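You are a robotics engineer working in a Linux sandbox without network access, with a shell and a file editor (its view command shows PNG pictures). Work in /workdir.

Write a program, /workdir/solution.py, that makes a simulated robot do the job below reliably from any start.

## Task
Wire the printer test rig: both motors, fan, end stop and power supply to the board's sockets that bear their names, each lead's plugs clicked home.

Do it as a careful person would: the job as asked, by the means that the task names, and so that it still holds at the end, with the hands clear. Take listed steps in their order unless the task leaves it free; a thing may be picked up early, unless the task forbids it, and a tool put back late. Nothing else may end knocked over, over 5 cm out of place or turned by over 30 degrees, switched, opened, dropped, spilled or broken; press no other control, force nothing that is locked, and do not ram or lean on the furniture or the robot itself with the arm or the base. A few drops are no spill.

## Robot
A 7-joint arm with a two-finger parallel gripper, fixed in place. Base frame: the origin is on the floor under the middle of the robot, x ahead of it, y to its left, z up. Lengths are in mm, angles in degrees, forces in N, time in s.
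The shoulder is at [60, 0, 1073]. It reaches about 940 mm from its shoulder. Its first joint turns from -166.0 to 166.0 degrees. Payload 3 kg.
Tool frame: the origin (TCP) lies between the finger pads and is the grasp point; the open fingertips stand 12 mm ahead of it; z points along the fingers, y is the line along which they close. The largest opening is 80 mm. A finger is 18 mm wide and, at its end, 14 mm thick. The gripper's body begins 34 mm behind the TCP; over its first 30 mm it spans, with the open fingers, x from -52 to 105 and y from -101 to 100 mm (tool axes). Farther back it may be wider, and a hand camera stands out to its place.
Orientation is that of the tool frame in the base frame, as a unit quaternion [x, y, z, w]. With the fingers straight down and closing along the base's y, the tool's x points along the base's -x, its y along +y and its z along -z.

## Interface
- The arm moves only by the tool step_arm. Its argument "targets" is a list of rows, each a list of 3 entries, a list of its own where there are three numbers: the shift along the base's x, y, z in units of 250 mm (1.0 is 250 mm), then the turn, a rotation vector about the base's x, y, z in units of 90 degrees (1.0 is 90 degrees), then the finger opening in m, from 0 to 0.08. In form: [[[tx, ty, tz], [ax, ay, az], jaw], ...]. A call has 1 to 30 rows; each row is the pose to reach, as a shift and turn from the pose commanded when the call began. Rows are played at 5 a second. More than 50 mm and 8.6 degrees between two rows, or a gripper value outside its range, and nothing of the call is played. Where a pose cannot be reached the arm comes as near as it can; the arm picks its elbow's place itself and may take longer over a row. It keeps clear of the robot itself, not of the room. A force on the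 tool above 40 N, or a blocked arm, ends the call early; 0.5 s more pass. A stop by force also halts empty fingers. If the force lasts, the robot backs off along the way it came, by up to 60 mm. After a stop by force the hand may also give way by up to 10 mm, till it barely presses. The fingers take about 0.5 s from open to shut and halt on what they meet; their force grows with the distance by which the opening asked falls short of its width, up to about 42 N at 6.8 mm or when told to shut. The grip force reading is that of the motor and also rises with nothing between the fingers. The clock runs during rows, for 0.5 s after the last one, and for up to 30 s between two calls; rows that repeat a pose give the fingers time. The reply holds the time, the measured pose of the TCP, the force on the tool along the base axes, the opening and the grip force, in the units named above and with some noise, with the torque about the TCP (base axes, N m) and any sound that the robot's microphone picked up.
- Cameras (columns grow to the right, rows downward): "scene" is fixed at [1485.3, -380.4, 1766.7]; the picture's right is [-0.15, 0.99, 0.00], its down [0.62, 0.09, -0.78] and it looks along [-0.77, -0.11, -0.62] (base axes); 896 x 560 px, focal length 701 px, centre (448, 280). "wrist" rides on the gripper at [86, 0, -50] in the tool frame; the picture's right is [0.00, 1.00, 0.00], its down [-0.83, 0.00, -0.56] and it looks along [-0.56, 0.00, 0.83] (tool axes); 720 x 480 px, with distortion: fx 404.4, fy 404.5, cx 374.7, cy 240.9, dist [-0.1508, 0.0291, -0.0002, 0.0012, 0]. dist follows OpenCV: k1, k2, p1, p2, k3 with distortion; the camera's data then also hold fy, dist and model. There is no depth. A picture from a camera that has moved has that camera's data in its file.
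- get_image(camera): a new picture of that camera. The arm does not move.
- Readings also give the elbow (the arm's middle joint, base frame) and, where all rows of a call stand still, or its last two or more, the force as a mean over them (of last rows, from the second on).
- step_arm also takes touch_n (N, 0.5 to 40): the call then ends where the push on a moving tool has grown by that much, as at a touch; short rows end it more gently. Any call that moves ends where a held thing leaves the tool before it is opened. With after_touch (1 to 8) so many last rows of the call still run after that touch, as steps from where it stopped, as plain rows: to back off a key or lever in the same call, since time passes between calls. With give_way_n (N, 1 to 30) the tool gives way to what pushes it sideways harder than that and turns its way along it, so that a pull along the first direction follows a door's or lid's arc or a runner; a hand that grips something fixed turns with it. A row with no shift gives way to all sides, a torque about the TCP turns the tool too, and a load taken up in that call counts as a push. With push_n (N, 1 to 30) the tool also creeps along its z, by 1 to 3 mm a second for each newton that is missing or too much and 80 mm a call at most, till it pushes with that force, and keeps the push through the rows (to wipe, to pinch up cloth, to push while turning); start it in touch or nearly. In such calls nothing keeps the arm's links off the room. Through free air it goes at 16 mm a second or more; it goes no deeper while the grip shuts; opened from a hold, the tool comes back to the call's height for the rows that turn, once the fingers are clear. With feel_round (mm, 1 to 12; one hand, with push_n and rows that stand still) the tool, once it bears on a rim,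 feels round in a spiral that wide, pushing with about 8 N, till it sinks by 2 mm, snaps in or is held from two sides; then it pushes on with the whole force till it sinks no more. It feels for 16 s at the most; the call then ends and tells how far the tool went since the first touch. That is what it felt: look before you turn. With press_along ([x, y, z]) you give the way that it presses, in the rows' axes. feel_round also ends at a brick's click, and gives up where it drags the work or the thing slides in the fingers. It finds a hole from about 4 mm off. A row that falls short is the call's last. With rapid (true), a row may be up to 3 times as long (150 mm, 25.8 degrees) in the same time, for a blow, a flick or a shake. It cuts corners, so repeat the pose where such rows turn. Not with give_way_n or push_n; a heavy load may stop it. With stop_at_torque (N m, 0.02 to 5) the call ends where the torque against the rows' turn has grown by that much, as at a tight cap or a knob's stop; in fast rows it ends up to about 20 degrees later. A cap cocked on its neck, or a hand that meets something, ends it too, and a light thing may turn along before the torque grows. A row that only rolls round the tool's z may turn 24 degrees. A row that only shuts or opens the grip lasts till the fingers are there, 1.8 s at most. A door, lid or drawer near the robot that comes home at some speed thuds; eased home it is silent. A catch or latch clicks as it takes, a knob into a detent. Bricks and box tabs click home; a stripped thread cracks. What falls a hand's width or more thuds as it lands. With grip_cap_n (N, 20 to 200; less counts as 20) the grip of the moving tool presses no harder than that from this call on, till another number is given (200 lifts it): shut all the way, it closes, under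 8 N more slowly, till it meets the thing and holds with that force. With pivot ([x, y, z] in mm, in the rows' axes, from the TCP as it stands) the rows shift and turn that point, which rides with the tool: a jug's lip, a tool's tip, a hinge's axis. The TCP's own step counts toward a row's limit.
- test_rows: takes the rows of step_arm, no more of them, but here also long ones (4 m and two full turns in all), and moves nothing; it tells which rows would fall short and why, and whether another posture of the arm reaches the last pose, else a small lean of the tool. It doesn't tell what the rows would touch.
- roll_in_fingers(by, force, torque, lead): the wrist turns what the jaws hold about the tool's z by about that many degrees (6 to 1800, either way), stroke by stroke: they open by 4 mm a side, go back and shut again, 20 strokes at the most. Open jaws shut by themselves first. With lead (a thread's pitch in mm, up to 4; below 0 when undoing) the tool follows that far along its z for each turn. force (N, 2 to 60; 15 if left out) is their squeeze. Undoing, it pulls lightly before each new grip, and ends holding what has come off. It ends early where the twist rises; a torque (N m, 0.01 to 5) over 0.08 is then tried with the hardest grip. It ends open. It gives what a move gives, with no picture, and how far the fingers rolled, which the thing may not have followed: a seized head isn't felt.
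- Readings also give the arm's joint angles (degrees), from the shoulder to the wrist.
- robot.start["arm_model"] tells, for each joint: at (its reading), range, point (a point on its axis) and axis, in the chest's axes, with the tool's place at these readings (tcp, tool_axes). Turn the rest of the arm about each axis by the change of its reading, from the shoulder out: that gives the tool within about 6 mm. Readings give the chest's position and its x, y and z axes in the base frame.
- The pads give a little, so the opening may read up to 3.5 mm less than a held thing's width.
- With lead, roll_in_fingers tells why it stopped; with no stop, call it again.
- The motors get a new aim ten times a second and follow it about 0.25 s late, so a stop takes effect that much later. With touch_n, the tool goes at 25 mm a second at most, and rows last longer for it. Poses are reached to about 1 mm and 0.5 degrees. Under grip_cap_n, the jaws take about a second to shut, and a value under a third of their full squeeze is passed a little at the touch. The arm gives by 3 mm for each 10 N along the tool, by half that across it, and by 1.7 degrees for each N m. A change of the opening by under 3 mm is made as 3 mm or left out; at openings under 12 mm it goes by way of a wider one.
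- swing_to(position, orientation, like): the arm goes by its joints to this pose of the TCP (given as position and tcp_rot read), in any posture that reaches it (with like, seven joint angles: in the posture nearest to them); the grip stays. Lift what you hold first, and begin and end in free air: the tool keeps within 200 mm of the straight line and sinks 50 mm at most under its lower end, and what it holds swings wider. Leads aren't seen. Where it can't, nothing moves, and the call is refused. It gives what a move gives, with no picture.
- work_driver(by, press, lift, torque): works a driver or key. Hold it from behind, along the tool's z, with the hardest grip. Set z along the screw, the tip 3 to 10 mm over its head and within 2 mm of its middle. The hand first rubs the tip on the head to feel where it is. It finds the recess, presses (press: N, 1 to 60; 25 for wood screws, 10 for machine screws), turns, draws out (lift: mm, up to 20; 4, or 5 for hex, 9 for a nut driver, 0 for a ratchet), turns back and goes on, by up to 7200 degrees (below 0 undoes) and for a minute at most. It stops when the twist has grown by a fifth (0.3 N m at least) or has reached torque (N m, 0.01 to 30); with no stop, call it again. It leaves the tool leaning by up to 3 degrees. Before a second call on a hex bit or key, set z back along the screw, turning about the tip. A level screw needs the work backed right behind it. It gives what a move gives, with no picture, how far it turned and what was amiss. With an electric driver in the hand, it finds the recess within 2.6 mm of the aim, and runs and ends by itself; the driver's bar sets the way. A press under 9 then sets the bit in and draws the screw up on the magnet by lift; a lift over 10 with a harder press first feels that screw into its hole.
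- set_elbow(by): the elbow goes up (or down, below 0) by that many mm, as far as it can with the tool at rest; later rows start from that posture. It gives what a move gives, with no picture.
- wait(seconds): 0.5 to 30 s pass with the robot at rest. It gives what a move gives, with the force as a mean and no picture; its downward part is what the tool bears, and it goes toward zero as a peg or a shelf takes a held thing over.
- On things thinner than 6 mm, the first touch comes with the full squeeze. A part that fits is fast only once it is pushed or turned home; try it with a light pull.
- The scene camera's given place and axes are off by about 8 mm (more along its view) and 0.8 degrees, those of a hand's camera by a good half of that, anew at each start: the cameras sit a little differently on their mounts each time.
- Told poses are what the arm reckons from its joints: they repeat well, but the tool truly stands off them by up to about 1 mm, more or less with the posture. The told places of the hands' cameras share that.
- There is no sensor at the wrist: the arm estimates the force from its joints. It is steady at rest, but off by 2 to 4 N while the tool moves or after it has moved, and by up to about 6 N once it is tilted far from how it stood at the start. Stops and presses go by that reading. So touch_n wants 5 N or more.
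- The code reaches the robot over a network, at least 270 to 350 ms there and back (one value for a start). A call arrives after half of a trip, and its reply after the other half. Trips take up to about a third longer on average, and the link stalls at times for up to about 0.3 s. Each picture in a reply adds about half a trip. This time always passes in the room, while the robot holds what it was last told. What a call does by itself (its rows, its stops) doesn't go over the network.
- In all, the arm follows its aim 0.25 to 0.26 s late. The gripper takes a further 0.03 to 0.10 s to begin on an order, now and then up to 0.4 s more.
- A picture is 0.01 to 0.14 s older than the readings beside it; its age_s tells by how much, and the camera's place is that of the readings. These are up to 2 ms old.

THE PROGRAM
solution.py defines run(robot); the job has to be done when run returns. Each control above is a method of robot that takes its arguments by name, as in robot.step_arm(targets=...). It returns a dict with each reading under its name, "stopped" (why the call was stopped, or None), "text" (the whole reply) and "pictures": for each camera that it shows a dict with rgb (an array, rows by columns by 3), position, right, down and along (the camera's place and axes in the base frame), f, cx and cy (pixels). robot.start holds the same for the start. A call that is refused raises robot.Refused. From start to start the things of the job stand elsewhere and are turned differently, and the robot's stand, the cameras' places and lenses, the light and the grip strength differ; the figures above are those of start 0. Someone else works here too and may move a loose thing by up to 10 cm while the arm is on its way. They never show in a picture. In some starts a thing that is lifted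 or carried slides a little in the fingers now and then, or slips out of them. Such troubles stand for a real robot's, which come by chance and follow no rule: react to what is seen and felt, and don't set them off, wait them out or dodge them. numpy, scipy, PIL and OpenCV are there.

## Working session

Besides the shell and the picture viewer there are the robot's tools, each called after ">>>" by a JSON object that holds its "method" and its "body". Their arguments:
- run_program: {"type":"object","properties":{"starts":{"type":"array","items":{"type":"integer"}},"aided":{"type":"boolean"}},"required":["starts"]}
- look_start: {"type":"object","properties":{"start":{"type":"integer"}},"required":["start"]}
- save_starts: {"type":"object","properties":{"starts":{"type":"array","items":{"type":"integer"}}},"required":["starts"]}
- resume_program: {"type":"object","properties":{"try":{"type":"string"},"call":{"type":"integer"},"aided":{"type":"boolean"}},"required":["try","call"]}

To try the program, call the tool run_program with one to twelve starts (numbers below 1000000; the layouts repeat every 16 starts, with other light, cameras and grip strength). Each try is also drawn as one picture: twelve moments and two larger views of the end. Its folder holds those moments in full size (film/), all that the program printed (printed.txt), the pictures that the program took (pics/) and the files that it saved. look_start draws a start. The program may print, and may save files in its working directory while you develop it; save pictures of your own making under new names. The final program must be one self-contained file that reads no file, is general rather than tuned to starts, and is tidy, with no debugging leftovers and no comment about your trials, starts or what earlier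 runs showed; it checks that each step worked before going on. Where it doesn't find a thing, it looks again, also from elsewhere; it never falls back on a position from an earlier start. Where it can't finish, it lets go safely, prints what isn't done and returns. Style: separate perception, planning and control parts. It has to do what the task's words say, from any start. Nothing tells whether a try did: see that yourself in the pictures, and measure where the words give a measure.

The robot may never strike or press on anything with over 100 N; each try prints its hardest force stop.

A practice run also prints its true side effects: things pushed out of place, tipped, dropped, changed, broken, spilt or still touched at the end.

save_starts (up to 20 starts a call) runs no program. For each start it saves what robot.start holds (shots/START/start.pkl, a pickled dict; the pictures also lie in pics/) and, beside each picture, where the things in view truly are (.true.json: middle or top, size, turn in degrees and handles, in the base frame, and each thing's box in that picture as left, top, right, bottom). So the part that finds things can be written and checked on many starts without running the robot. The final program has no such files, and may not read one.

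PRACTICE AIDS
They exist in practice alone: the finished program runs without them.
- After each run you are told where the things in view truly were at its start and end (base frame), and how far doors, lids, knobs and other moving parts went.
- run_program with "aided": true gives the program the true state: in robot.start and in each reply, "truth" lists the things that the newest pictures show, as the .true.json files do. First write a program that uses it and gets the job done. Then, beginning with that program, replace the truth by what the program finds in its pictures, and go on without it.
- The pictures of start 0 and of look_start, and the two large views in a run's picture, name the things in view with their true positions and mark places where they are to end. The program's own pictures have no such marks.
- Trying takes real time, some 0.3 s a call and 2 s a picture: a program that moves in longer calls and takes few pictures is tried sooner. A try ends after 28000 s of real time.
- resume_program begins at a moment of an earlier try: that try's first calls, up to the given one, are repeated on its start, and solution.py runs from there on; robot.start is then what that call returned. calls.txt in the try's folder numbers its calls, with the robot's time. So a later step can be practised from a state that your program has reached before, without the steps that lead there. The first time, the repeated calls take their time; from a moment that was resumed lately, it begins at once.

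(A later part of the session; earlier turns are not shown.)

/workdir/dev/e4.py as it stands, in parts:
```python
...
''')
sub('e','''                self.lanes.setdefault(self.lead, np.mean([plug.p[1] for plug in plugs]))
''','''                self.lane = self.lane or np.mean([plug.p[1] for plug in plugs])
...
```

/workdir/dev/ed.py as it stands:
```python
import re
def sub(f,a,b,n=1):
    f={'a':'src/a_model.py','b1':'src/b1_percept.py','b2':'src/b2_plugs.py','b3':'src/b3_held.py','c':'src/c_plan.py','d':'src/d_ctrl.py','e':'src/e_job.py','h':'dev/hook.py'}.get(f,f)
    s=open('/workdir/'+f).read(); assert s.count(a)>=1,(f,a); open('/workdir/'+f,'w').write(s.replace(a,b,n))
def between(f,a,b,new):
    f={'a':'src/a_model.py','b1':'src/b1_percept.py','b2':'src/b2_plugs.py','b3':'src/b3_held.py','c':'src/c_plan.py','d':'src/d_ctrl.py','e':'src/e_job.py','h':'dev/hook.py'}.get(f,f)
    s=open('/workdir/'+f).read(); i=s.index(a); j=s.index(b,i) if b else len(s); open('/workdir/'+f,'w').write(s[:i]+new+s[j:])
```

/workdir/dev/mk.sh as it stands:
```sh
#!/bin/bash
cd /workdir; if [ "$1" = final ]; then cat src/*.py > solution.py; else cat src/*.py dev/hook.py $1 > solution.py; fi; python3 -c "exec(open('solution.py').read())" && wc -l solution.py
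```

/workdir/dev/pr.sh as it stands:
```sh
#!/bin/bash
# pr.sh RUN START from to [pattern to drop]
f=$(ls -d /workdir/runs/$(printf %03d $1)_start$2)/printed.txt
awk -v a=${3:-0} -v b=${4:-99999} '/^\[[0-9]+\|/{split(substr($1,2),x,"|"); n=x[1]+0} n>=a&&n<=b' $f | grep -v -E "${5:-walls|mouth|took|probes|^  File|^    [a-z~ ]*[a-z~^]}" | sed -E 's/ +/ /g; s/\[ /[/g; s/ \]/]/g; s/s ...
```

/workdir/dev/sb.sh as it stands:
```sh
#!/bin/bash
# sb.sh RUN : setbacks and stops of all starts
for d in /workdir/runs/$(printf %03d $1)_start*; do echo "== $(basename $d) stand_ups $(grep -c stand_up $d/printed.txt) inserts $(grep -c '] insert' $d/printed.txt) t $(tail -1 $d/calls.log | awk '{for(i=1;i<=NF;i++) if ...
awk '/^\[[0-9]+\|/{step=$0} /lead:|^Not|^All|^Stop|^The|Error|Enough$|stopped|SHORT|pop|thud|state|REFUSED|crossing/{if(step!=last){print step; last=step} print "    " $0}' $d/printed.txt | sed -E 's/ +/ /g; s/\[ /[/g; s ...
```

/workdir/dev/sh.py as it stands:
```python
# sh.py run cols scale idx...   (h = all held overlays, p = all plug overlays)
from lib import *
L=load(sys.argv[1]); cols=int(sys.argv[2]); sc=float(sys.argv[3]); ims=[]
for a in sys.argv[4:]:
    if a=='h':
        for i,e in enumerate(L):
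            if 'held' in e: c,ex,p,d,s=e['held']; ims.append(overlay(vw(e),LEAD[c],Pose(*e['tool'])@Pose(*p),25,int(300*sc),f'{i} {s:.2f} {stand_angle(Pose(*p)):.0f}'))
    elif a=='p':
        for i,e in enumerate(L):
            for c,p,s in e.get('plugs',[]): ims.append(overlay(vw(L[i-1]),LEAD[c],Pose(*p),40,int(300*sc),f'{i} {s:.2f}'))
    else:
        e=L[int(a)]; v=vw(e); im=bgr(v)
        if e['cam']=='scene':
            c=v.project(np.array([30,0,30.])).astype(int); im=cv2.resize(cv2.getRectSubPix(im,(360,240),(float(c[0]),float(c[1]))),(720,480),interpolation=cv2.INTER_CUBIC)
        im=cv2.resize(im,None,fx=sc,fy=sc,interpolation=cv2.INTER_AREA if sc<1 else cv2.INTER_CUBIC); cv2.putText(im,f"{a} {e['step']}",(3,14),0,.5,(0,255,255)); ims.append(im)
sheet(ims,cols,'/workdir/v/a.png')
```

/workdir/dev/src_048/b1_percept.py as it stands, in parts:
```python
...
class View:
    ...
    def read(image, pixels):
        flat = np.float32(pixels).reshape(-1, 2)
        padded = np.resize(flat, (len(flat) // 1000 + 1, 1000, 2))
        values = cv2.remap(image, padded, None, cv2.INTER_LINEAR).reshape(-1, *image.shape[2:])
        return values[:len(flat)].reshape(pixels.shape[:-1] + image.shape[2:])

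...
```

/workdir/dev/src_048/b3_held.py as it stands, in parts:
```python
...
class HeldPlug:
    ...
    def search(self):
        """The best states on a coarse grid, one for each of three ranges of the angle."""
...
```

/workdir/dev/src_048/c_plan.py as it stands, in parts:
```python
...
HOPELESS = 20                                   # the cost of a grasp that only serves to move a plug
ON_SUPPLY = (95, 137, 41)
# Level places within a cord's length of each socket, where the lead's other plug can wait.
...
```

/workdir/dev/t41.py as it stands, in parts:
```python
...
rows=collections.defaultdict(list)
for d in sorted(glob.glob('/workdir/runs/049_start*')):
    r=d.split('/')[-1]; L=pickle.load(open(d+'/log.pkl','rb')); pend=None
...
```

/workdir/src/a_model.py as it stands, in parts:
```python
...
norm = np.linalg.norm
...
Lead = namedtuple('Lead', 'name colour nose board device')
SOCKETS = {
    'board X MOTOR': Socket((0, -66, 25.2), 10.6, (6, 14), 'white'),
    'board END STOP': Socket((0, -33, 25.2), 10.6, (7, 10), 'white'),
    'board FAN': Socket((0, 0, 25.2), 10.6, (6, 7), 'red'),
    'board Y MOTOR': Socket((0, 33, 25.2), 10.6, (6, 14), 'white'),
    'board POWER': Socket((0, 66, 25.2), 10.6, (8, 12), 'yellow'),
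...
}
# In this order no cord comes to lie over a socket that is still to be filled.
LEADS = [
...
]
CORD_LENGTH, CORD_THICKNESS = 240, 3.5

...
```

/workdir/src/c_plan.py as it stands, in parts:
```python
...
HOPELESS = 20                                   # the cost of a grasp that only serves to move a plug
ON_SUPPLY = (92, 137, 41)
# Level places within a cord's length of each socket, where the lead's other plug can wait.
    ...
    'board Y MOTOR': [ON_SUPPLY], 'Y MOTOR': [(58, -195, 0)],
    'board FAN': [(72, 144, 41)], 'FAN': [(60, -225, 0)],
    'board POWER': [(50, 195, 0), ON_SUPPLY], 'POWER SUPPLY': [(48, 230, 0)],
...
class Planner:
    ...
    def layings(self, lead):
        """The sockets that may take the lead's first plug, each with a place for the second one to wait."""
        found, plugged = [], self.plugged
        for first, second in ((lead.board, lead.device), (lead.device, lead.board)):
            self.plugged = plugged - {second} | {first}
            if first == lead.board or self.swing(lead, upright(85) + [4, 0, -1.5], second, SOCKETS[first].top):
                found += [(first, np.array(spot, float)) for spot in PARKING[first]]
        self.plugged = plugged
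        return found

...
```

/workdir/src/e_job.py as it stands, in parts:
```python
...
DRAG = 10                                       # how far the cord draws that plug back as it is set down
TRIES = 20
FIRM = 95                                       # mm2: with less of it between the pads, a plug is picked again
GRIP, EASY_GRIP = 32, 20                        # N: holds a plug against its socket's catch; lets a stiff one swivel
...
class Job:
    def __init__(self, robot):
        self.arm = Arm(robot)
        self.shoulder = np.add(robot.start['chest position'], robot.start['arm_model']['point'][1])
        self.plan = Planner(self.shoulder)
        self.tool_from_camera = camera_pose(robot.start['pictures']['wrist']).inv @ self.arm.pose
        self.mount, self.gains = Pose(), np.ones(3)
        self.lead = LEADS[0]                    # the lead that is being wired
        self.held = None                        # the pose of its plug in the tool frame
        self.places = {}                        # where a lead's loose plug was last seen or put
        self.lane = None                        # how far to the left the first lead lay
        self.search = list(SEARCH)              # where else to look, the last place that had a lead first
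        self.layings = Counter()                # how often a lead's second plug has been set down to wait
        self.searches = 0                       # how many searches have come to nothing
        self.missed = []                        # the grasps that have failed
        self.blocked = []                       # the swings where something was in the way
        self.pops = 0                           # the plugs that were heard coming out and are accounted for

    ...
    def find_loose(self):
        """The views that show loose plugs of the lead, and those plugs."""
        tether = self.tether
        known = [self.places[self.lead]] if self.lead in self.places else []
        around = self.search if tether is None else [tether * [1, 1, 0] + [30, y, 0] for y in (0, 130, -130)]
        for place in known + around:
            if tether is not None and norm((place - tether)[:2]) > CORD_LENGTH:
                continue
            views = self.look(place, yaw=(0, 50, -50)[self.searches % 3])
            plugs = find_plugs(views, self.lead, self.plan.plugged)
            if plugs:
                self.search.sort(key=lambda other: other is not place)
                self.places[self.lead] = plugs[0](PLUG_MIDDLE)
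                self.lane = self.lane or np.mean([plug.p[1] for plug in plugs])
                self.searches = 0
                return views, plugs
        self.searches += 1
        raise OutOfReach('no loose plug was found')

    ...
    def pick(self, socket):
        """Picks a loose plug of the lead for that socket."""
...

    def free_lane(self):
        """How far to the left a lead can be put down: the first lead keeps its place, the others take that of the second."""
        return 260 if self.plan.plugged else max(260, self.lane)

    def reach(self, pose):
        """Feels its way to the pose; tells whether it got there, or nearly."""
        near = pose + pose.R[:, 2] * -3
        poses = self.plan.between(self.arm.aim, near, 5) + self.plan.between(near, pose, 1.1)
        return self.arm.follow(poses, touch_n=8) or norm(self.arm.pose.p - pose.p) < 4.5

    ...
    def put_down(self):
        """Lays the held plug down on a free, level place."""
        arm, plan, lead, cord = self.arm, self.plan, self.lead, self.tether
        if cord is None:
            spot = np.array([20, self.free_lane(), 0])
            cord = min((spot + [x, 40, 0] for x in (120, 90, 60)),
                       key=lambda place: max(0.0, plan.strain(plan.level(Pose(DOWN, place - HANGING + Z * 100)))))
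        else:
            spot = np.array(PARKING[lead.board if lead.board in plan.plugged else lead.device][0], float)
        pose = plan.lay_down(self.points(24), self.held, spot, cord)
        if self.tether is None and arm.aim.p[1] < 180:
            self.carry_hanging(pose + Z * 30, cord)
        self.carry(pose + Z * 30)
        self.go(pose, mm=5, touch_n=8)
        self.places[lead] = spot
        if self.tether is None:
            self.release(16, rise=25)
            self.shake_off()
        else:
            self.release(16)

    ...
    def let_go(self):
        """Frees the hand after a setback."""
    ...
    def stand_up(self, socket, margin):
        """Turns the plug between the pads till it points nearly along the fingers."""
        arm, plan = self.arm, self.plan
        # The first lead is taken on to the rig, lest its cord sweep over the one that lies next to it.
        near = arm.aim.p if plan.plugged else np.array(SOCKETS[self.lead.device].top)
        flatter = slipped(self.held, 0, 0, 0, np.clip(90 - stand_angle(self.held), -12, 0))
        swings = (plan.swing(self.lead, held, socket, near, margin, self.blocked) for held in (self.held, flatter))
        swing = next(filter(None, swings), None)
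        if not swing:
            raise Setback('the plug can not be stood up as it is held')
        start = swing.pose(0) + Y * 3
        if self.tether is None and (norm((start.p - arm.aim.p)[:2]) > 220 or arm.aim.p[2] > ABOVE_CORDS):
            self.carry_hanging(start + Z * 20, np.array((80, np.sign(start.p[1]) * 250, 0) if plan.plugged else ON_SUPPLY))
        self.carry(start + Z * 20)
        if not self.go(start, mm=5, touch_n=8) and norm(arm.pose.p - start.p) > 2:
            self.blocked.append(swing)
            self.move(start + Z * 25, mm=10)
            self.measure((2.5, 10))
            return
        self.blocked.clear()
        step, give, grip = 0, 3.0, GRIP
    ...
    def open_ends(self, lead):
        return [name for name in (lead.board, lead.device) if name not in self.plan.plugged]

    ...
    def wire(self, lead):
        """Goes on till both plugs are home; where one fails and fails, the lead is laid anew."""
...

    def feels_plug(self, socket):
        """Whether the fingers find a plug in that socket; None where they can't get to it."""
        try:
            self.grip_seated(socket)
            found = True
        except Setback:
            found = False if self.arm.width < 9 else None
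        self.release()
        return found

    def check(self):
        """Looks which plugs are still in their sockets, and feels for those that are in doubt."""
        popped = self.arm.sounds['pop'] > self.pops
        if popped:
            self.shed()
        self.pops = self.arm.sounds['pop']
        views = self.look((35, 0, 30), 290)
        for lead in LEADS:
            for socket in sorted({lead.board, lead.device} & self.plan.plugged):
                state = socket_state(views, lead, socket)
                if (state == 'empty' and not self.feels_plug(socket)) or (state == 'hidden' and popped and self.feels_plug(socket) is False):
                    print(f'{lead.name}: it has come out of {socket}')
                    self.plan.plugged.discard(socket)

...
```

```bash
cd /workdir/dev; python3 - <<'E'
from ed import *
sub('c',"'board FAN': [(72, 144, 41)],","'board FAN': [(84, 157, 41)],")
sub('c',"ON_SUPPLY = (92, 137, 41)","ON_SUPPLY = (95, 137, 41)")
E
rm -rf src_049; cp -r ../src src_049; python3 - <<'E'
from ed import *
between('a',"# In this order no cord","CORD_LENGTH,","""# In the order of the task; the Y motor comes first, as the X motor's cord bows over its socket.
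LEADS = [
    Lead('Y motor lead', 'green', (13, 5), 'board Y MOTOR', 'Y MOTOR'),
    Lead('X motor lead', 'blue', (13, 5), 'board X MOTOR', 'X MOTOR'),
    Lead('fan lead', 'red', (6, 5), 'board FAN', 'FAN'),
    Lead('end stop lead', 'white', (9, 6), 'board END STOP', 'END STOP'),
    Lead('power lead', 'yellow', (11, 7), 'board POWER', 'POWER SUPPLY'),
]
""")
sub('c',"""        self.plugged = plugged
        return found
""","""        self.plugged = plugged
        return sorted(found, key=lambda laying: laying[1][1] < 0)
""")
sub('c','''each with a place for the second one to wait."""''','''each with a place for the second one to wait; on the left first."""''')
sub('e',"        self.lane = None                        # how far to the left the first lead lay\n","        self.lanes = {}                         # how far to the left a lead has its place on the bench\n")
sub('e',"self.lane = self.lane or np.mean([plug.p[1] for plug in plugs])","self.lanes.setdefault(self.lead, np.mean([plug.p[1] for plug in plugs]))")
between('e','    def free_lane(self):','    def reach(','''    def free_lane(self):
        """How far to the left the lead can be put down: in its own place, but well clear of the rig."""
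        lane = self.lanes.get(self.lead, LANE)
        return np.copysign(np.clip(abs(lane), LANE, 420), lane)

''')
sub('e',"TRIES = 20\n","LANE = 260                                      # how far at least from the rig's middle a lead is put down\nTRIES = 20\n")
sub('e',"cord = min((spot + [x, 40, 0] for x in (120, 90, 60)),","cord = min((spot + [x, 40 * np.sign(spot[1]), 0] for x in (120, 90, 60)),")
sub('e',"if self.tether is None and arm.aim.p[1] < 180:","if self.tether is None and norm((spot - arm.aim.p)[:2]) > 90:")
sub('e',"""        # The first lead is taken on to the rig, lest its cord sweep over the one that lies next to it.
        near = arm.aim.p if plan.plugged else np.array(SOCKETS[self.lead.device].top)
""","""        # A motor's lead is taken on to the rig, lest its cord sweep over the leads that lie beside that.
        on_rig = 'MOTOR' in socket and self.tether is None
        near = np.array(SOCKETS[self.lead.device].top) if on_rig else arm.aim.p
""")
sub('e',"np.array((80, np.sign(start.p[1]) * 250, 0) if plan.plugged else ON_SUPPLY))","np.array(ON_SUPPLY if on_rig else (80, np.sign(start.p[1]) * 250, 0)))")
sub('e','''    def feels_plug(self, socket):''','''    def set_aside(self, lead):
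        """Takes a lead that is still loose over to the left of the rig."""
        self.lead, self.lanes[lead] = lead, LANE
        for _ in range(3):
            if len(self.open_ends(lead)) < 2 or self.places.get(lead, -Y)[1] > 0:
                return
            try:
                self.pick(lead.board)
                self.put_down()
            except Setback as setback:
                print(f'{lead.name}: {setback}')
                self.let_go()

    def feels_plug(self, socket):''')
sub('e','''                for lead in LEADS:
                    self.wire(lead)
''','''                for lead in LEADS:
                    if lead.device == 'END STOP':
                        # The power lead lies where this one needs room.
                        self.set_aside(LEADS[-1])
                    self.wire(lead)
''')
E
cd ..; dev/mk.sh
```

```text
2030 solution.py
```

>>> {"method": "run_program", "body": {"starts": [81,84,87,90], "aided": true}}

```text
start 81: the program ran to its end; ended at 1176 s after 627 calls; force stops 0; side effects: none; picture: runs/050_start81/film.png
truly, at the start (base frame, mm): green motor lead middle [880.0, 287.0, 883.0]; green plug middle [817.0, 332.0, 885.0], turned -108.0 degrees; green plug middle [803.0, 286.0, 885.0], turned -108.0 degrees; red fan lead middle [808.0, 249.0, 883.0]; red plug middle [737.0, 283.0, 885.0], turned -93.0 degrees; red plug middle [734.0, 235.0, 885.0], turned -93.0 degrees; yellow power lead middle [745.0, -272.0, 883.0]; yellow plug middle [690.0, -255.0, 885.0], turned -116.0 degrees; yellow plug middle [669.0, -298.0, 885.0], turned -116.0 degrees; white switch lead middle [845.0, -304.0, 883.0]; white plug middle [770.0, -289.0, 885.0], turned -84.0 degrees; white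 plug middle [775.0, -336.0, 885.0], turned -84.0 degrees; blue motor lead middle [745.0, -406.0, 883.0]; blue plug middle [669.0, -415.0, 885.0], turned -65.0 degrees; blue plug middle [689.0, -459.0, 885.0], turned -65.0 degrees
truly, at the end (base frame, mm): green motor lead middle [783.0, -10.0, 943.0]; green plug middle [797.0, -43.0, 950.0], turned -90.0 degrees; green plug middle [713.0, 27.0, 915.0], turned -90.0 degrees; red fan lead middle [767.0, -43.0, 952.0]; red plug middle [777.0, -109.0, 914.0], turned -89.0 degrees; red plug middle [712.0, -5.0, 915.0], turned -91.0 degrees; yellow power lead middle [738.0, 129.0, 947.0]; yellow plug middle [713.0, 61.0, 915.0], turned -90.0 degrees; yellow plug middle [732.0, 129.0, 940.0], turned -90.0 degrees; white switch lead middle [735.0, -89.0, 978.0]; white plug middle [713.0, -38.0, 915.0], turned -90.0 degrees; white plug middle [714.0, -133.0, 914.0], turned 90.0 degrees; blue motor lead middle [761.0, -21.0, 955.0]; blue plug middle [796.0, 37.0, 950.0], turned -90.0 degrees; blue plug middle [713.0, -71.0, 915.0], turned 90.0 degrees; frame corner screw middle [920.0, -128.0, 902.0], turned to 0.0 degrees (shut 0.0, open 1440.0)
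truly, parts that move: frame corner screw turns from 0 (shut) to 1440 (open) degrees: 0 at the start, 0 to 0 on the way, 0 at the end
                                                                                                                                                                                                                                                                                                                                                                                                                                                                                                                                                                                                                                                                                                                                                                                                                                                                                                                                                                                                                                                                                                                                                                                                                                                                                                                                                                                                                                                                                                                                                                                                                                                                                                                                                                                                                                                                                                                                                                                                                                                                                                                                                                                                                                                                                                                                                         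                                                                                                                                                                                                                                         .

start 84: the program ran to its end; ended at 1113 s after 601 calls; force stops 0; side effects: none; picture: runs/050_start84/film.png
truly, at the start (base frame, mm): green motor lead middle [614.0, 295.0, 883.0]; green plug middle [559.0, 349.0, 885.0], turned -117.0 degrees; green plug middle [538.0, 307.0, 885.0], turned -117.0 degrees; red fan lead middle [613.0, 216.0, 883.0]; red plug middle [547.0, 255.0, 885.0], turned -103.0 degrees; red plug middle [536.0, 208.0, 885.0], turned -103.0 degrees; yellow power lead middle [556.0, -276.0, 883.0]; yellow plug middle [481.0, -259.0, 885.0], turned -85.0 degrees; yellow plug middle [485.0, -306.0, 885.0], turned -85.0 degrees; white switch lead middle [629.0, -308.0, 883.0]; white plug middle [553.0, -319.0, 885.0], turned -64.0 degrees; white plug middle [573.0, -362.0, 885.0], turned -64.0 degrees; blue motor lead middle [630.0, -462.0, 883.0]; blue plug middle [570.0, -415.0, 885.0], turned -110.0 degrees; blue plug middle [553.0, -460.0, 885.0], turned -110.0 degrees
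truly, at the end (base frame, mm): green motor lead middle [585.0, -19.0, 952.0]; green plug middle [597.0, -43.0, 950.0], turned -90.0 degrees; green plug middle [514.0, 27.0, 915.0], turned -91.0 degrees; red fan lead middle [566.0, -43.0, 952.0]; red plug middle [575.0, -109.0, 914.0], turned -90.0 degrees; red plug middle [514.0, -5.0, 916.0], turned -91.0 degrees; yellow power lead middle [519.0, 82.0, 977.0]; yellow plug middle [512.0, 61.0, 915.0], turned -90.0 degrees; yellow plug middle [532.0, 128.0, 940.0], turned 90.0 degrees; white switch lead middle [548.0, -96.0, 964.0]; white plug middle [513.0, -38.0, 915.0], turned -90.0 degrees; white plug middle [512.0, -133.0, 914.0], turned -90.0 degrees; blue motor lead middle [562.0, -22.0, 955.0]; blue plug middle [596.0, 37.0, 950.0], turned -91.0 degrees; blue plug middle [513.0, -72.0, 915.0], turned 90.0 degrees; frame corner screw middle [720.0, -128.0, 902.0], turned to 0.0 degrees (shut 0.0, open 1440.0)
truly, parts that move: frame corner screw turns from 0 (shut) to 1440 (open) degrees: 0 at the start, 0 to 0 on the way, 0 at the end
                                                                                                                                                                                                                                                                                                                                                                                                                                                                                                                                                                                                                                                                                                                                                                                                                                                                                                                                                                                                                                                                                                                                                                                                                                                                                                                                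                                                                                                                                                                                                                                                                                                                                                                                                                                                                                                                                                                                                                                                                                                                                                                                                                                                                                                                                                                                                                                                                                                                                                                                                                                                                  .

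start 87: the program ran to its end; ended at 1056 s after 566 calls; force stops 0; side effects: none; picture: runs/050_start87/film.png
truly, at the start (base frame, mm): green motor lead middle [778.0, 259.0, 883.0]; green plug middle [723.0, 311.0, 885.0], turned -116.0 degrees; green plug middle [702.0, 268.0, 885.0], turned -116.0 degrees; red fan lead middle [654.0, 221.0, 883.0]; red plug middle [583.0, 251.0, 885.0], turned -95.0 degrees; red plug middle [580.0, 203.0, 885.0], turned -95.0 degrees; yellow power lead middle [749.0, -300.0, 883.0]; yellow plug middle [673.0, -292.0, 885.0], turned -78.0 degrees; yellow plug middle [683.0, -339.0, 885.0], turned -78.0 degrees; white switch lead middle [660.0, -448.0, 883.0]; white plug middle [597.0, -405.0, 885.0], turned -108.0 degrees; white plug middle [584.0, -450.0, 885.0], turned -105.0 degrees; blue motor lead middle [686.0, -512.0, 883.0]; blue plug middle [612.0, -509.0, 885.0], turned -74.0 degrees; blue plug middle [619.0, -547.0, 885.0], turned -78.0 degrees
truly, at the end (base frame, mm): green motor lead middle [684.0, -67.0, 952.0]; green plug middle [697.0, -93.0, 950.0], turned -90.0 degrees; green plug middle [613.0, -23.0, 915.0], turned -91.0 degrees; red fan lead middle [664.0, -95.0, 947.0]; red plug middle [675.0, -159.0, 914.0], turned -90.0 degrees; red plug middle [613.0, -54.0, 915.0], turned -92.0 degrees; yellow power lead middle [651.0, 30.0, 983.0]; yellow plug middle [614.0, 11.0, 915.0], turned -90.0 degrees; yellow plug middle [631.0, 78.0, 940.0], turned 90.0 degrees; white switch lead middle [650.0, -138.0, 950.0]; white plug middle [613.0, -88.0, 915.0], turned -90.0 degrees; white plug middle [612.0, -183.0, 914.0], turned -90.0 degrees; blue motor lead middle [659.0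, -74.0, 954.0]; blue plug middle [695.0, -13.0, 950.0], turned -90.0 degrees; blue plug middle [613.0, -122.0, 915.0], turned 91.0 degrees; frame corner screw middle [820.0, -178.0, 902.0], turned to 0.0 degrees (shut 0.0, open 1440.0)
truly, parts that move: frame corner screw turns from 0 (shut) to 1440 (open) degrees: 0 at the start, 0 to 0 on the way, 0 at the end
                                                                                                                                                                                                                                                                                                                                                                                                                                                                                                                                                                                                                                                                                                                                                                                                                                                                                                                                                                                                                                                                                                                                                                                                                                                                                                                                                                                                                                                                                                                                                                                                                                                                                                                                                                                                                                                                                                                                                                                                                                                                                                            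                                                                                                                                                                                                                                                                                                                                                                                                                                                                                      .

start 90: the program ran to its end; ended at 1120 s after 594 calls; force stops 1, the hardest at 40 N; side effects: none; picture: runs/050_start90/film.png
truly, at the start (base frame, mm): green motor lead middle [788.0, 383.0, 883.0]; green plug middle [728.0, 431.0, 885.0], turned -111.0 degrees; green plug middle [711.0, 386.0, 885.0], turned -111.0 degrees; red fan lead middle [684.0, 356.0, 883.0]; red plug middle [613.0, 390.0, 885.0], turned -91.0 degrees; red plug middle [612.0, 342.0, 885.0], turned -91.0 degrees; yellow power lead middle [838.0, -139.0, 883.0]; yellow plug middle [763.0, -118.0, 885.0], turned -86.0 degrees; yellow plug middle [767.0, -166.0, 885.0], turned -86.0 degrees; white switch lead middle [734.0, -274.0, 883.0]; white plug middle [683.0, -212.0, 885.0], turned -125.0 degrees; white plug middle [662.0, -255.0, 885.0], turned -124.0 degrees; blue motor lead middle [801.0, -321.0, 883.0]; blue plug middle [726.0, -330.0, 886.0], turned -65.0 degrees; blue plug middle [744.0, -375.0, 885.0], turned -62.0 degrees
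truly, at the end (base frame, mm): green motor lead middle [734.0, 88.0, 944.0]; green plug middle [747.0, 57.0, 950.0], turned -90.0 degrees; green plug middle [664.0, 128.0, 915.0], turned -91.0 degrees; red fan lead middle [712.0, 55.0, 957.0]; red plug middle [726.0, -9.0, 914.0], turned -90.0 degrees; red plug middle [662.0, 95.0, 915.0], turned -90.0 degrees; yellow power lead middle [697.0, 180.0, 975.0]; yellow plug middle [662.0, 161.0, 915.0], turned -90.0 degrees; yellow plug middle [682.0, 228.0, 940.0], turned 90.0 degrees; white switch lead middle [699.0, 15.0, 969.0]; white plug middle [663.0, 62.0, 915.0], turned -90.0 degrees; white plug middle [664.0, -33.0, 915.0], turned -90.0 degrees; blue motor lead middle [714.0, 74.0, 962.0]; blue plug middle [746.0, 137.0, 950.0], turned -90.0 degrees; blue plug middle [663.0, 28.0, 915.0], turned 90.0 degrees; frame corner screw middle [870.0, -28.0, 902.0], turned to 0.0 degrees (shut 0.0, open 1440.0)
truly, parts that move: frame corner screw turns from 0 (shut) to 1440 (open) degrees: 0 at the start, 0 to 0 on the way, 0 at the end
                                                                                                                                                                                                                                                                                                                                                                                                                                                                                                                                                                                                                                                                                                                                                                                                                                                                                                                                                                                                                                                                                                                                                                                                                                                                                                                                       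                                                                                                                                                                                                                                                                                                                                                                                                                                                                                                                                                                                                                                                                                                                                                                                                                                                                                                                                                                                                                                                                                                                                                                                                                                                           .
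```

```bash
cd /workdir; dev/sb.sh 50 24 | grep -v crossing; dev/pr.sh 50 81 95 700 'walls|mouth|took|probes|swing|push|grasp' | cut -c1-100
```

```text
== 050_start81 stand_ups 11 inserts 14 t 1175.6
[515|963] insert yellow POWER SUPPLY
 power lead: the plug did not click home
[544|1024] pick yellow POWER SUPPLY
 power lead: no plug can be gripped where it lies
[554|1046] unplug yellow board POWER
 [559] [-4.2 65.1 67.5] F [1.2 -0.6 -2.8] w 15.4 29.1 pop
[619|1166] check yellow 
 All ten plugs have clicked home.
== 050_start84 stand_ups 15 inserts 12 t 1112.4
[485|890] pick yellow POWER SUPPLY
 power lead: no plug can be gripped where it lies
[495|914] unplug yellow board POWER
 [500] [-2.1 65.9 68.3] F [0.4 0.9 0.2] w 15.4 28.8 pop
[519|963] pick yellow POWER SUPPLY
 power lead: no plug can be gripped where it lies
[527|979] unplug yellow board POWER
 [532] [-2. 65.3 68.8] F [1. 1.1 -2.7] w 15.4 29.0 pop
[593|1105] check yellow 
 All ten plugs have clicked home.
== 050_start87 stand_ups 12 inserts 10 t 1055.0
[492|926] pick yellow POWER SUPPLY
 power lead: the plug has slid in the fingers
[558|1046] check yellow 
 All ten plugs have clicked home.
== 050_start90 stand_ups 13 inserts 10 t 1119.1
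[23|36] stand_up green board Y MOTOR
 [24] [51.8 290.4 77.7] F [1. -0.9 -0.6] w 16.1 27.0 STOP3 the force on the tool pas
 Y motor lead: STOP3 the force on the tool pas
[272|500] pick red FAN
 fan lead: the fingers did not close squarely on the plug
[416|783] pick white END STOP
 end stop lead: the plug is not in the hand
[445|843] stand_up white END STOP
 end stop lead: the plug can not be stood up as it is held
[586|1111] check yellow 
 All ten plugs have clicked home.
[103|188] pick blue X MOTOR
 #23 none; truth [array([-44.6, -410.1, 5.8]), array([-24.6, -454.1, 5.8])]
 #26 plug [-42.6 -410. 4.9] dir -154 dip 0 roll 14 sc 0.93 err [2. 0.1 -0.9] 1
 #26 plug [-22.8 -453.3 5.5] dir -157 dip -4 roll 20 sc 0.91 err [1.8 0.8 -0.4] 4
 #28 held [3.7 7.] 91 sc 0.65 w 15 exp [3. 7.5] 90 true [5.3 6.6] [90, 90]
[122|215] stand_up blue X MOTOR
 wall ([56.0, 164.0, 41.0], 42, 6.0, 17)
 #29 hanging [7.3 -8.2 0.]
 #30 held [-5.9 11.3] 20 sc 0.70@20 0.61@37 w 15 exp [-1.7 8.7] 23 true [-4.2 9.9] [38, 20]
 #31 hanging [19. 4.7 0.]
[141|260] insert blue X MOTOR
 #32 held [-6.4 11.8] 24 sc 0.58 w 15 exp [-5.9 11.3] 20 true [-4.6 9.5] [20, 20]
[157|286] pick blue board X MOTOR
 #35 plug [92.6 116.2 49.4] dir 116 dip -3 roll 87 sc 0.92 err [0.4 0.1 -0.4] 28
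 #37 held [3.1 6.2] 80 sc 0.69 w 10 exp [3.2 7.3] 82 true [2.4 6.3] [80, 80]
[170|306] stand_up blue board X MOTOR
 wall ([63.0, -94.0, 24.0], 36, 5.8, 16)
 #38 held [-6.3 9.1] 24 sc 0.59@24 0.30@80 w 10 exp [-2. 7.1] 19 true [-5.6 7.8] [25, 25]
[183|330] insert blue board X MOTOR
 #39 held [-4.9 8.7] 31 sc 0.60 w 10 exp [-6.3 9.1] 24 true [-5.2 7.7] [24, 24]
[200|364] pick red board FAN
 #42 none; truth [array([25.7, 288.7, 5.8]), array([20.7, 239.6, 5.8])]
 #45 plug [21.8 239.9 6.] dir 174 dip 0 roll 1 sc 0.93 err [1. 0.3 0.2] 0
 #45 plug [26.5 289.2 6.1] dir 180 dip -1 roll 3 sc 0.93 err [0.8 0.5 0.3] 1
 #47 held [4.2 7.1] 90 sc 0.75 w 15 exp [3.3 6.7] 89 true [4.5 6.8] [90, 90]
[219|396] stand_up red board FAN
 wall ([56.0, 164.0, 41.0], 42, 6.0, 18)
 #48 held [-5.4 11.1] 16 sc 0.70@16 0.30@90 w 15 exp [-1.7 9.2] 19 true [-4.8 9.8] [36, 14]
 #49 hanging [5.3 28.3 0.]
[233|430] insert red board FAN
 #50 held [-5.3 11.3] 13 sc 0.75 w 15 exp [-5.4 11.1] 16 true [-4.7 9.7] [18, 14]
[248|454] pick red FAN
 #53 plug [73.8 97.7 48.5] dir 117 dip 6 roll 5 sc 0.89 err [0.4 -0.5 -0.3] 1
 #55 held [3.5 6.4] 84 sc 0.64 w 15 exp [3.3 6.2] 83 true [3. 6.4] [85, 95]
[261|474] stand_up red FAN
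 wall ([63.0, -94.0, 24.0], 42, 5.9, 16)
 #56 held [-4.5 10.8] 32 sc 0.83@32 0.83@32 w 15 exp [-1.1 7.9] 23 true [-4.3 10.] [33, 31]
[273|497] insert red FAN
 #57 held [-1.9 9.] 38 sc 0.62 w 15 exp [-4.5 10.8] 32 true [-4.3 9.5] [33, 31]
[292|537] pick yellow board POWER
 #60 none; truth [array([-23.5, -250.5, 5.8]), array([-44.5, -293.5, 5.8])]
 #63 plug [-22. -250.2 4.9] dir 156 dip -4 roll 0 sc 0.91 err [1.5 0.3 -0.9] 4
 #63 plug [-43.1 -293.2 4.7] dir 155 dip -2 roll 4 sc 0.90 err [1.5 0.3 -1.1] 2
 #65 held [4.9 6.1] 91 sc 0.59 w 15 exp [3.5 8.2] 91 true [5.1 6.2] [91, 89]
[311|565] put_down yellow 
 #66 hanging [0. 0. 0.]
[322|593] pick white board END STOP
 #69 plug [61.3 -331.4 7.3] dir -173 dip 2 roll 3 sc 0.89 err [-0.2 -0.1 1.5] 3
 #69 plug [56.1 -283.8 7.1] dir -174 dip 2 roll 1 sc 0.89 err [0.6 0.5 1.3] 2
 #71 held [3.6 6.6] 91 sc 0.63 w 15 exp [3. 6.3] 88 true [2.6 7.] [90, 90]
[335|617] stand_up white board END STOP
 wall ([-1.0, -118.0, 24.0], 42, 5.9, 19)
 #72 held [-3.6 9.2] 30 sc 0.47@30 0.30@91 0.48@31 0.47@31 0.30@90 w 15 exp [-2. 8.2] 19 true [-4.2 
 #73 hanging [-10.4 -22. 0.]
[349|651] insert white board END STOP
 #74 held [-4. 9.4] 34 sc 0.50 w 15 exp [-3.6 9.2] 30 true [-5. 9.4] [31, 29]
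[363|674] pick white END STOP
 #77 plug [51. -195.8 6.8] dir -39 dip -1 roll 3 sc 0.89 err [-0.4 0.8 -0.] 178
 #79 held [4.3 7.] 88 sc 0.57 w 15 exp [2.5 6.8] 91 true [4.9 7.2] [93, 87]
[376|699] stand_up white END STOP
 wall ([-1.0, -118.0, 24.0], 42, 6.0, 18)
 #80 held [-2.5 12.4] 15 sc 0.52@15 0.30@88 w 15 exp [-1.5 9.] 19 true [-3.1 12.6] [17, 39]
[388|718] insert white END STOP
 #81 held [-2.7 12.3] 14 sc 0.68 w 15 exp [-2.5 12.4] 15 true [-3. 12.8] [14, 16]
[407|758] pick yellow board POWER
 #84 plug [16. 258.7 8.9] dir -138 dip 17 roll 8 sc 0.93 err [1.5 0.7 -2.1] 5
 #84 plug [139.9 318.4 5.4] dir -65 dip -3 roll 9 sc 0.89 err [-0.1 0.3 -0.4] 3
 #86 held [5.1 5.7] 72 sc 0.46 w 16 exp [3.2 7.5] 71 true [5. 6.] [71, 109]
[420|777] stand_up yellow board POWER
 wall ([56.0, 164.0, 41.0], 42, 6.0, 14)
 #87 held [-3.5 10.4] 23 sc 0.75@23 0.70@23 w 15 exp [0.9 7.1] 19 true [-2.8 8.7] [28, 22]
 #88 hanging [7.1 21.1 0.]
[433|807] insert yellow board POWER
 #89 held [-3.8 10.7] 25 sc 0.70 w 15 exp [-3.5 10.4] 23 true [-2.5 9.] [24, 22]
[448|832] pick yellow POWER SUPPLY
 #92 plug [71.6 209.5 5.] dir -13 dip -3 roll 2 sc 0.90 err [0.9 0.7 -1.8] 3
 #94 held [4.2 6.2] 92 sc 0.61 w 15 exp [2.6 7.8] 92 true [2.6 6.4] [90, 90]
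[462|857] stand_up yellow POWER SUPPLY
 wall ([56.0, 164.0, 41.0], 42, 6.0, 18)
 #95 held [-3.3 9.7] 32 sc 0.78@32 0.75@32 w 15 exp [-1. 8.] 23 true [-2.7 9.2] [32, 26]
[475|879] insert yellow POWER SUPPLY
 #96 held [-3.4 9.7] 31 sc 0.68 w 15 exp [-3.3 9.7] 32 true [-3.1 8.8] [32, 32]
 #97 held [-4.1 8.9] 33 sc 0.63 w 15 exp [-3.4 9.7] 31 true [-3.8 8.] [54, 32]
[495|922] insert yellow POWER SUPPLY
 #98 held [-3.2 8.4] 33 sc 0.60 w 15 exp [-4.1 8.9] 33 true [-3.1 7.9] [34, 32]
 #99 held [-5.2 8.6] 30 sc 0.67 w 15 exp [-3.2 8.4] 33 true [-5.1 7.4] [59, 31]
[515|963] insert yellow POWER SUPPLY
 #100 held [-4.6 8.1] 29 sc 0.62 w 15 exp [-5.2 8.6] 30 true [-4.4 6.9] [30, 30]
 #101 held [-5.1 7.7] 33 sc 0.61 w 15 exp [-4.6 8.1] 29 true [-5.4 6.9] [49, 33]
power lead: the plug did not click home
[536|1007] put_down yellow 
[544|1024] pick yellow POWER SUPPLY
 #104 plug [55.4 174.1 14.5] dir -159 dip -48 roll 77 sc 0.71 err [2.2 -0.3 -2.7] 137
power lead: no plug can be gripped where it lies
[554|1046] unplug yellow board POWER
 [559] [-4.2 65.1 67.5] F [1.2 -0.6 -2.8] w 15.4 29.1 pop
 #105 held [-1.1 8.2] 25 sc 0.57 w 15 exp [-0.5 8.2] 21 true [0.3 6.2] [24, 18]
 #106 hanging [14.6 31.2 0.]
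[563|1068] insert yellow board POWER
 #107 held [-1.3 8.4] 24 sc 0.58 w 15 exp [-1.1 8.2] 25 true [0.4 6.8] [32, 18]
[579|1095] pick yellow POWER SUPPLY
 #110 plug [64.6 134.2 53.] dir 143 dip 27 roll 85 sc 0.88 err [2.6 -0.1 -1.1] 77
 #112 held [4.3 7.1] 62 sc 0.71 w 10 exp [3.6 7.4] 63 true [4.6 6.8] [-3, 2]
[592|1114] stand_up yellow POWER SUPPLY
 wall ([56.0, 164.0, 41.0], 39, 6.0, 10)
 #113 held [-0.7 10.] 32 sc 0.59@32 0.61@31 w 10 exp [0.6 8.2] 23 true [-0.2 9.3] [29, 29]
[602|1133] insert yellow POWER SUPPLY
 #114 held [-1.6 10.8] 30 sc 0.57 w 10 exp [-0.7 10.] 32 true [-0.4 8.7] [32, 32]
[619|1166] check yellow 
All ten plugs have clicked home.
cpu 108 
 .
```

```bash
cd /workdir; dev/pr.sh 50 81 475 520 'walls' | cut -c1-150; dev/pr.sh 50 90 10 45 | cut -c1-120; sed -n '14,20p' runs/050_start90/calls.log | cut -c1-260; cd dev; sed -i "s/049_start/050_start/" t41.py; python3 t41.py 'board FAN' 'X MOTOR' 'board POWER'| cut -c1-110
```

```text
[475|879] insert yellow POWER SUPPLY
 #96 held [-3.4 9.7] 31 sc 0.68 w 15 exp [-3.3 9.7] 32 true [-3.1 8.8] [32, 32]
 mouth None
 probes [8.2, 7.6, 7.5] -> [-2. -0.] hand [0.2 31.1 0.]
 push 7.8/9 7.8/11 7.7/15 7.7/15 7.8/15 7.7/15 8.1/16 7.2/16 7.1/19 7.3/21 7.2/19 7.5/19 False grip 29.3
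 #97 held [-4.1 8.9] 33 sc 0.63 w 15 exp [-3.4 9.7] 31 true [-3.8 8.] [54, 32]
[495|922] insert yellow POWER SUPPLY
 #98 held [-3.2 8.4] 33 sc 0.60 w 15 exp [-4.1 8.9] 33 true [-3.1 7.9] [34, 32]
 mouth None
 probes [7.5, 7.6, 8.5] -> [1. 0.] hand [0.2 33. 0.]
 push 7.6/7 7.7/12 7.7/13 7.7/14 7.6/15 7.8/16 7.8/17 7.3/17 7.4/20 7.5/19 7.4/20 7.4/20 False grip 29.4
 #99 held [-5.2 8.6] 30 sc 0.67 w 15 exp [-3.2 8.4] 33 true [-5.1 7.4] [59, 31]
[515|963] insert yellow POWER SUPPLY
 #100 held [-4.6 8.1] 29 sc 0.62 w 15 exp [-5.2 8.6] 30 true [-4.4 6.9] [30, 30]
 mouth None
 probes [9.3, 9.3, 7.8] -> [-2. -0.] hand [0.2 29.3 0.]
 push 7.9/7 7.7/11 7.7/12 8.0/13 7.8/16 7.9/16 8.0/17 7.4/16 7.7/19 7.7/21 7.5/18 7.8/20 False grip 28.3
 #101 held [-5.1 7.7] 33 sc 0.61 w 15 exp [-4.6 8.1] 29 true [-5.4 6.9] [49, 33]
power lead: the plug did not click home
[10|14] pick green board Y MOTOR
 #7 plug [65.7 336.3 5.1] dir 158 dip 1 roll 1 sc 0.93 err [1.1 1.1 -0.3] 1
 #7 plug [48.1 291.6 5.4] dir 159 dip 0 roll 4 sc 0.90 err [0.5 1.5 0.1] 1
 grasp [-21.9 -0. 0.] [68.5 335.1 13.] open 28 w 16.0 cost 3.4 others 332
 grasp [-31.4 -0. 0.] [50.9 290.5 13.] open 32 w 16.0 cost 5.1 others 377
 #9 held [4.1 6.8] 91 sc 0.66 w 15 exp [2.7 7.1] 89 true [3.2 6.8] [90, 90]
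[23|36] stand_up green board Y MOTOR
 wall ([63.0, -94.0, 24.0], 42, 6.0, 19)
 [24] [51.8 290.4 77.7] F [1. -0.9 -0.6] w 16.1 27.0 STOP3 the force on the tool pas
Y motor lead: STOP3 the force on the tool pas
[25|40] put_down green 
[32|54] pick green board Y MOTOR
 #12 plug [-0.4 363. 5.6] dir -163 dip 1 roll 2 sc 0.93 err [1. 0.6 0.3] 1
 #12 plug [20.9 317.5 5.3] dir -162 dip 1 roll 1 sc 0.93 err [1.3 1.1 -0.1] 1
 grasp [17.4 -0. 0.] [2.5 363.9 13.] open 29 w 16.0 cost 1.5 others 196
 grasp [18.4 -0. 0.] [23.8 318.5 13.] open 28 w 16.0 cost 1.5 others 569
 #14 held [3.9 6.9] 91 sc 0.52 w 15 exp [3.1 7.3] 89 true [4.6 6.9] [91, 89]
[45|73] stand_up green board Y MOTOR
 wall ([63.0, -94.0, 24.0], 42, 6.0, 20)
 #15 hanging [-6.4 -14.7 0.]
 swing 1/4/5/27 1/7/8/27 1/9/12/27 4/9/10/16 8/7/10/18 12/5/7/17 16/4/6/17 19/3/5/18 19/4/5/17 19/4/5/17 19/4/5/18 20/4/
 #16 held [-5.1 10.5] 26 sc 0.66@26 0.30@91 w 15 exp [-2.4 8.8] 15 true [-4.2 9.3] [22, 20]
 #17 hanging [16.2 -8.8 0.]
24 stand_up green board Y MOTOR 38.6 30  [ 51.8 290.4  77.7] [-31.8   1.1   1.9] F [ 1.  -0.9 -0.6] 16.1 27.0 [ 20.  46.  17.  69. -13.  65.  68.] | stops so far: 1, the hardest at 40 N stopped in row 3: the force on the tool passed its limit at 40 N (the read
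25 None 39.8 2  [ 51.6 290.7  92.4] [-31.8   1.1   1.9] F [ 2.2 -2.2 -1. ] 16.1 27.0 [ 20.  45.  17.  68. -13.  66.  68.] | stops so far: 1, the hardest at 40 N
26 put_down green  42.6 9  [ 24.2 318.5  43.3] [18.3  0.7  0. ] F [ 1.6 -1.  -0.3] 16.1 27.4 [ 18.  48.  24.  72. -20.  63.  24.] | stops so far: 1, the hardest at 40 N
27 put_down green  44.6 6 8 [ 24.3 318.4  13.2] [18.3  0.7 -0.1] F [ 2.1 -1.3  0.9] 16.1 27.4 [ 18.  50.  23.  72. -20.  60.  25.] | stops so far: 1, the hardest at 40 N
28 put_down green  45.7 1  [ 24.3 318.5  12.7] [18.3  0.7 -0.1] F [ 3.  -1.2  1.5] 16.1 27.4 [ 18.  50.  23.  72. -20.  60.  25.] | stops so far: 1, the hardest at 40 N
29 put_down green  47.1 2  [ 24.3 318.5  12.7] [18.3  0.8 -0.1] F [ 2.5 -1.   0.9] 31.9 0.1 [ 18.  50.  23.  72. -20.  60.  25.] | stops so far: 1, the hardest at 40 N
30 put_down green  48.6 3  [ 24.2 318.4  37.2] [18.3  0.8 -0.1] F [ 0.8 -0.5  0.7] 31.9 0.0 [ 18.  48.  23.  72. -20.  63.  24.] | stops so far: 1, the hardest at 40 N
board Y MOTOR [(95, 137, 41)] 4 median [ 91.  135.5  47. ] std [11.  6.  0.]
X MOTOR [(95, 137, 41)] 4 median [112.  117.5  49. ] std [9. 2. 0.]
board FAN [(84, 157, 41)] 4 median [ 57.5 150.   47.5] std [19. 29.  7.]
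board END STOP [(58, -210, 0), (0, -205, 0)] 4 median [  55.  -196.     8.5] std [14.  6.  2.]
board POWER [(50, 195, 0), (95, 137, 41)] 7 median [ 43. 190.   9.] std [32. 23. 16.]
board FAN
   050.81 [32, 26, -189] [73, 99, 49] [73, 99, 49]
   050.84 [36, 29, -192] [78, 150, 48] [78, 148, 49]
   050.87 [63, 8, -201] [42, 178, 33] [42, 178, 33]
   050.90 [61, 3, -197] [33, 152, 46] [33, 152, 46]
X MOTOR
   050.81 [47, 3, -199] [92, 117, 50] [92, 117, 50]
   050.84 [50, -1, -202] [113, 115, 49] [113, 114, 49]
   050.87 [50, 1, -205] [114, 118, 49] [114, 118, 49]
   050.90 [47, 2, -203] [111, 120, 49] [111, 119, 49]
board POWER
   050.81 [40, 21, -206] [63, 205, 7] [71, 209, 7]
   050.81 [38, 28, -184] [61, 130, 53] [62, 135, 54]
   050.84 [55, 6, -205] [43, 181, 13] [43, 181, 13]
   050.84 [22, -49, -196] [105, 183, 7] [106, 184, 5]
   050.84 [-7, 49, -196] [10, 210, 7] [11, 210, 7]
   050.87 [56, -6, -198] [9, 190, 10] [10, 190, 9]
   050.90 [48, -9, -200] [33, 192, 11] [33, 192, 11]
```

```bash
cd /workdir/dev; python3 sh.py 50.81 3 0.6 92 95 96 100 104 84
```

```text
(no output)
```

View /workdir/v/a.png

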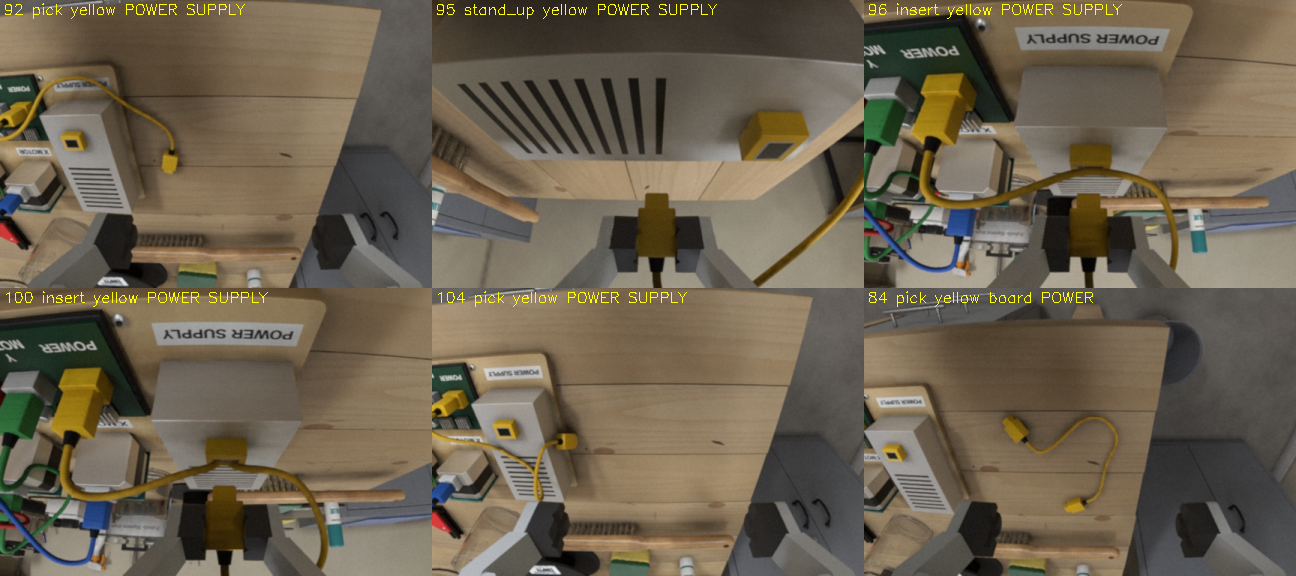

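```bash
cd /workdir/dev; cat > t53.py <<'E'
import glob,re,sys
# second-plug pick of a socket: pose seen, then number of inserts
pat,sock=sys.argv[1],sys.argv[2]
for d in sorted(glob.glob(f'/workdir/runs/{pat}_start*')):
    t=open(d+'/printed.txt').read()
    steps=re.split(r'(?m)^(?=\[\d+\|)',t); out=[]
    col=sys.argv[3]
    for s in steps:
        h=s.split('\n')[0]
        if f' {col} ' not in h: continue
        k=h.split()[1]
        if k=='pick':
            m=re.findall(r'plug \[(.*?)\] dir (\S+) dip (\S+) roll (\S+)',s)
            if h.endswith(sock) and not h.endswith('board '+sock) and len(m)==1:
                out.append('pick('+','.join(str(round(float(x))) for x in m[0][0].split())+f' d{m[0][1]} p{m[0][2]} r{m[0][3]})')
            else: out.append('P')
        elif k=='stand_up':
            w=re.search(r'wall \(\[(.*?),(.*?),',s); out.append('s'+(w.group(2).strip()[:-2] if w else ''))
        elif k=='insert': out.append('I'+('' if 'True' in s else 'x')+('m' if 'mouth None' in s else ''))
        elif k in('unplug','put_down','pinch_cord'): out.append(k[:3].upper())
        for g in re.findall(r'hanging \[(.*?)\]',s): out.append('h'+','.join(str(round(float(x))) for x in g.split()[:2]))
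    print(d.split('/')[-1].replace('_start','.'),*out)
E
python3 t53.py '04[89]' 'POWER SUPPLY' yellow; python3 t53.py '050' 'POWER SUPPLY' yellow
```

```text
048.49 P s-118 s164 h25,-18 h11,-12 I pick(50,187,12 d168 p28 r6) UNP h-27,-33 I pick(99,117,46 d123 p0 r26) s164 I
048.50 P s-118 s-118 h-10,-34 I pick(31,191,20 d110 p38 r20) I
048.51 P s-118 s-118 h-9,-30 I P pick(29,187,20 d112 p41 r4) s164 I
048.54 P s-118 h-15,-29 I pick(32,188,23 d121 p32 r1) s164 I
048.55 P s-118 h-14,-34 I pick(28,190,21 d113 p37 r10) s164 I
048.56 P s-118 h-10,-31 I pick(29,190,23 d105 p35 r19) s164 I
048.57 P s-118 h-2,-29 I pick(32,190,19 d113 p40 r7) s164 I
048.58 P s-118 h-14,-35 I pick(34,190,17 d116 p40 r6) s164 I
048.60 P s-118 s-118 h-6,-33 I pick(28,191,24 d110 p35 r20) s164 I
048.61 P s-118 h-2,-33 I pick(27,190,19 d121 p39 r10) s164 I
048.62 P s-118 h-9,-22 I pick(37,192,20 d111 p37 r14) Ix pick(-32,131,23 d173 p37 r19) s164 I
048.64 P P s-118 h-3,-46 I pick(25,195,14 d119 p42 r7) s164 I
049.65 P s-118 h0,-21 I pick(38,181,16 d161 p43 r16) I
049.68 P s-118 h-5,-29 I pick(26,190,25 d110 p33 r20) s164 I
049.71 P s-118 h-11,-32 I pick(24,190,19 d116 p38 r5) s164 I
049.74 P s-118 h-13,-29 I pick(36,189,18 d118 p41 r8) pick(39,189,19 d117 p38 r5) s164 s164 I
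049.77 P s-118 h-5,-32 I pick(28,190,22 d115 p36 r16) I
049.79 P s-118 h-4,-26 I pick(35,190,25 d108 p32 r19) s164 I
049.80 P s-118 h-13,-28 I pick(33,190,20 d115 p36 r7) s164 I
049.96 P s-118 s-118 h-12,-34 I pick(29,190,18 d119 p38 r1) s164 I
050.81 P PUT h0,0 P s164 h7,21 I pick(72,210,5 d-13 p-3 r2) s164 Ixm Ixm Ixm PUT pick(55,174,14 d-159 p-48 r77) UNP h15,31 I pick(65,134,53 d143 p27 r85) s164 I
050.84 P PUT h0,-18 P s164 h21,6 I pick(43,181,14 d151 p37 r12) UNP h-8,-61 I pick(107,184,7 d-171 p-23 r1) UNP h0,0 I P s164 I
050.87 P PUT h4,-9 P s164 s164 h28,-6 I pick(10,191,9 d150 p23 r4) pick(11,193,9 d149 p20 r7) s164 I
050.90 P PUT h0,0 P s164 h19,-7 I pick(35,193,10 d139 p28 r2) s164 I
```

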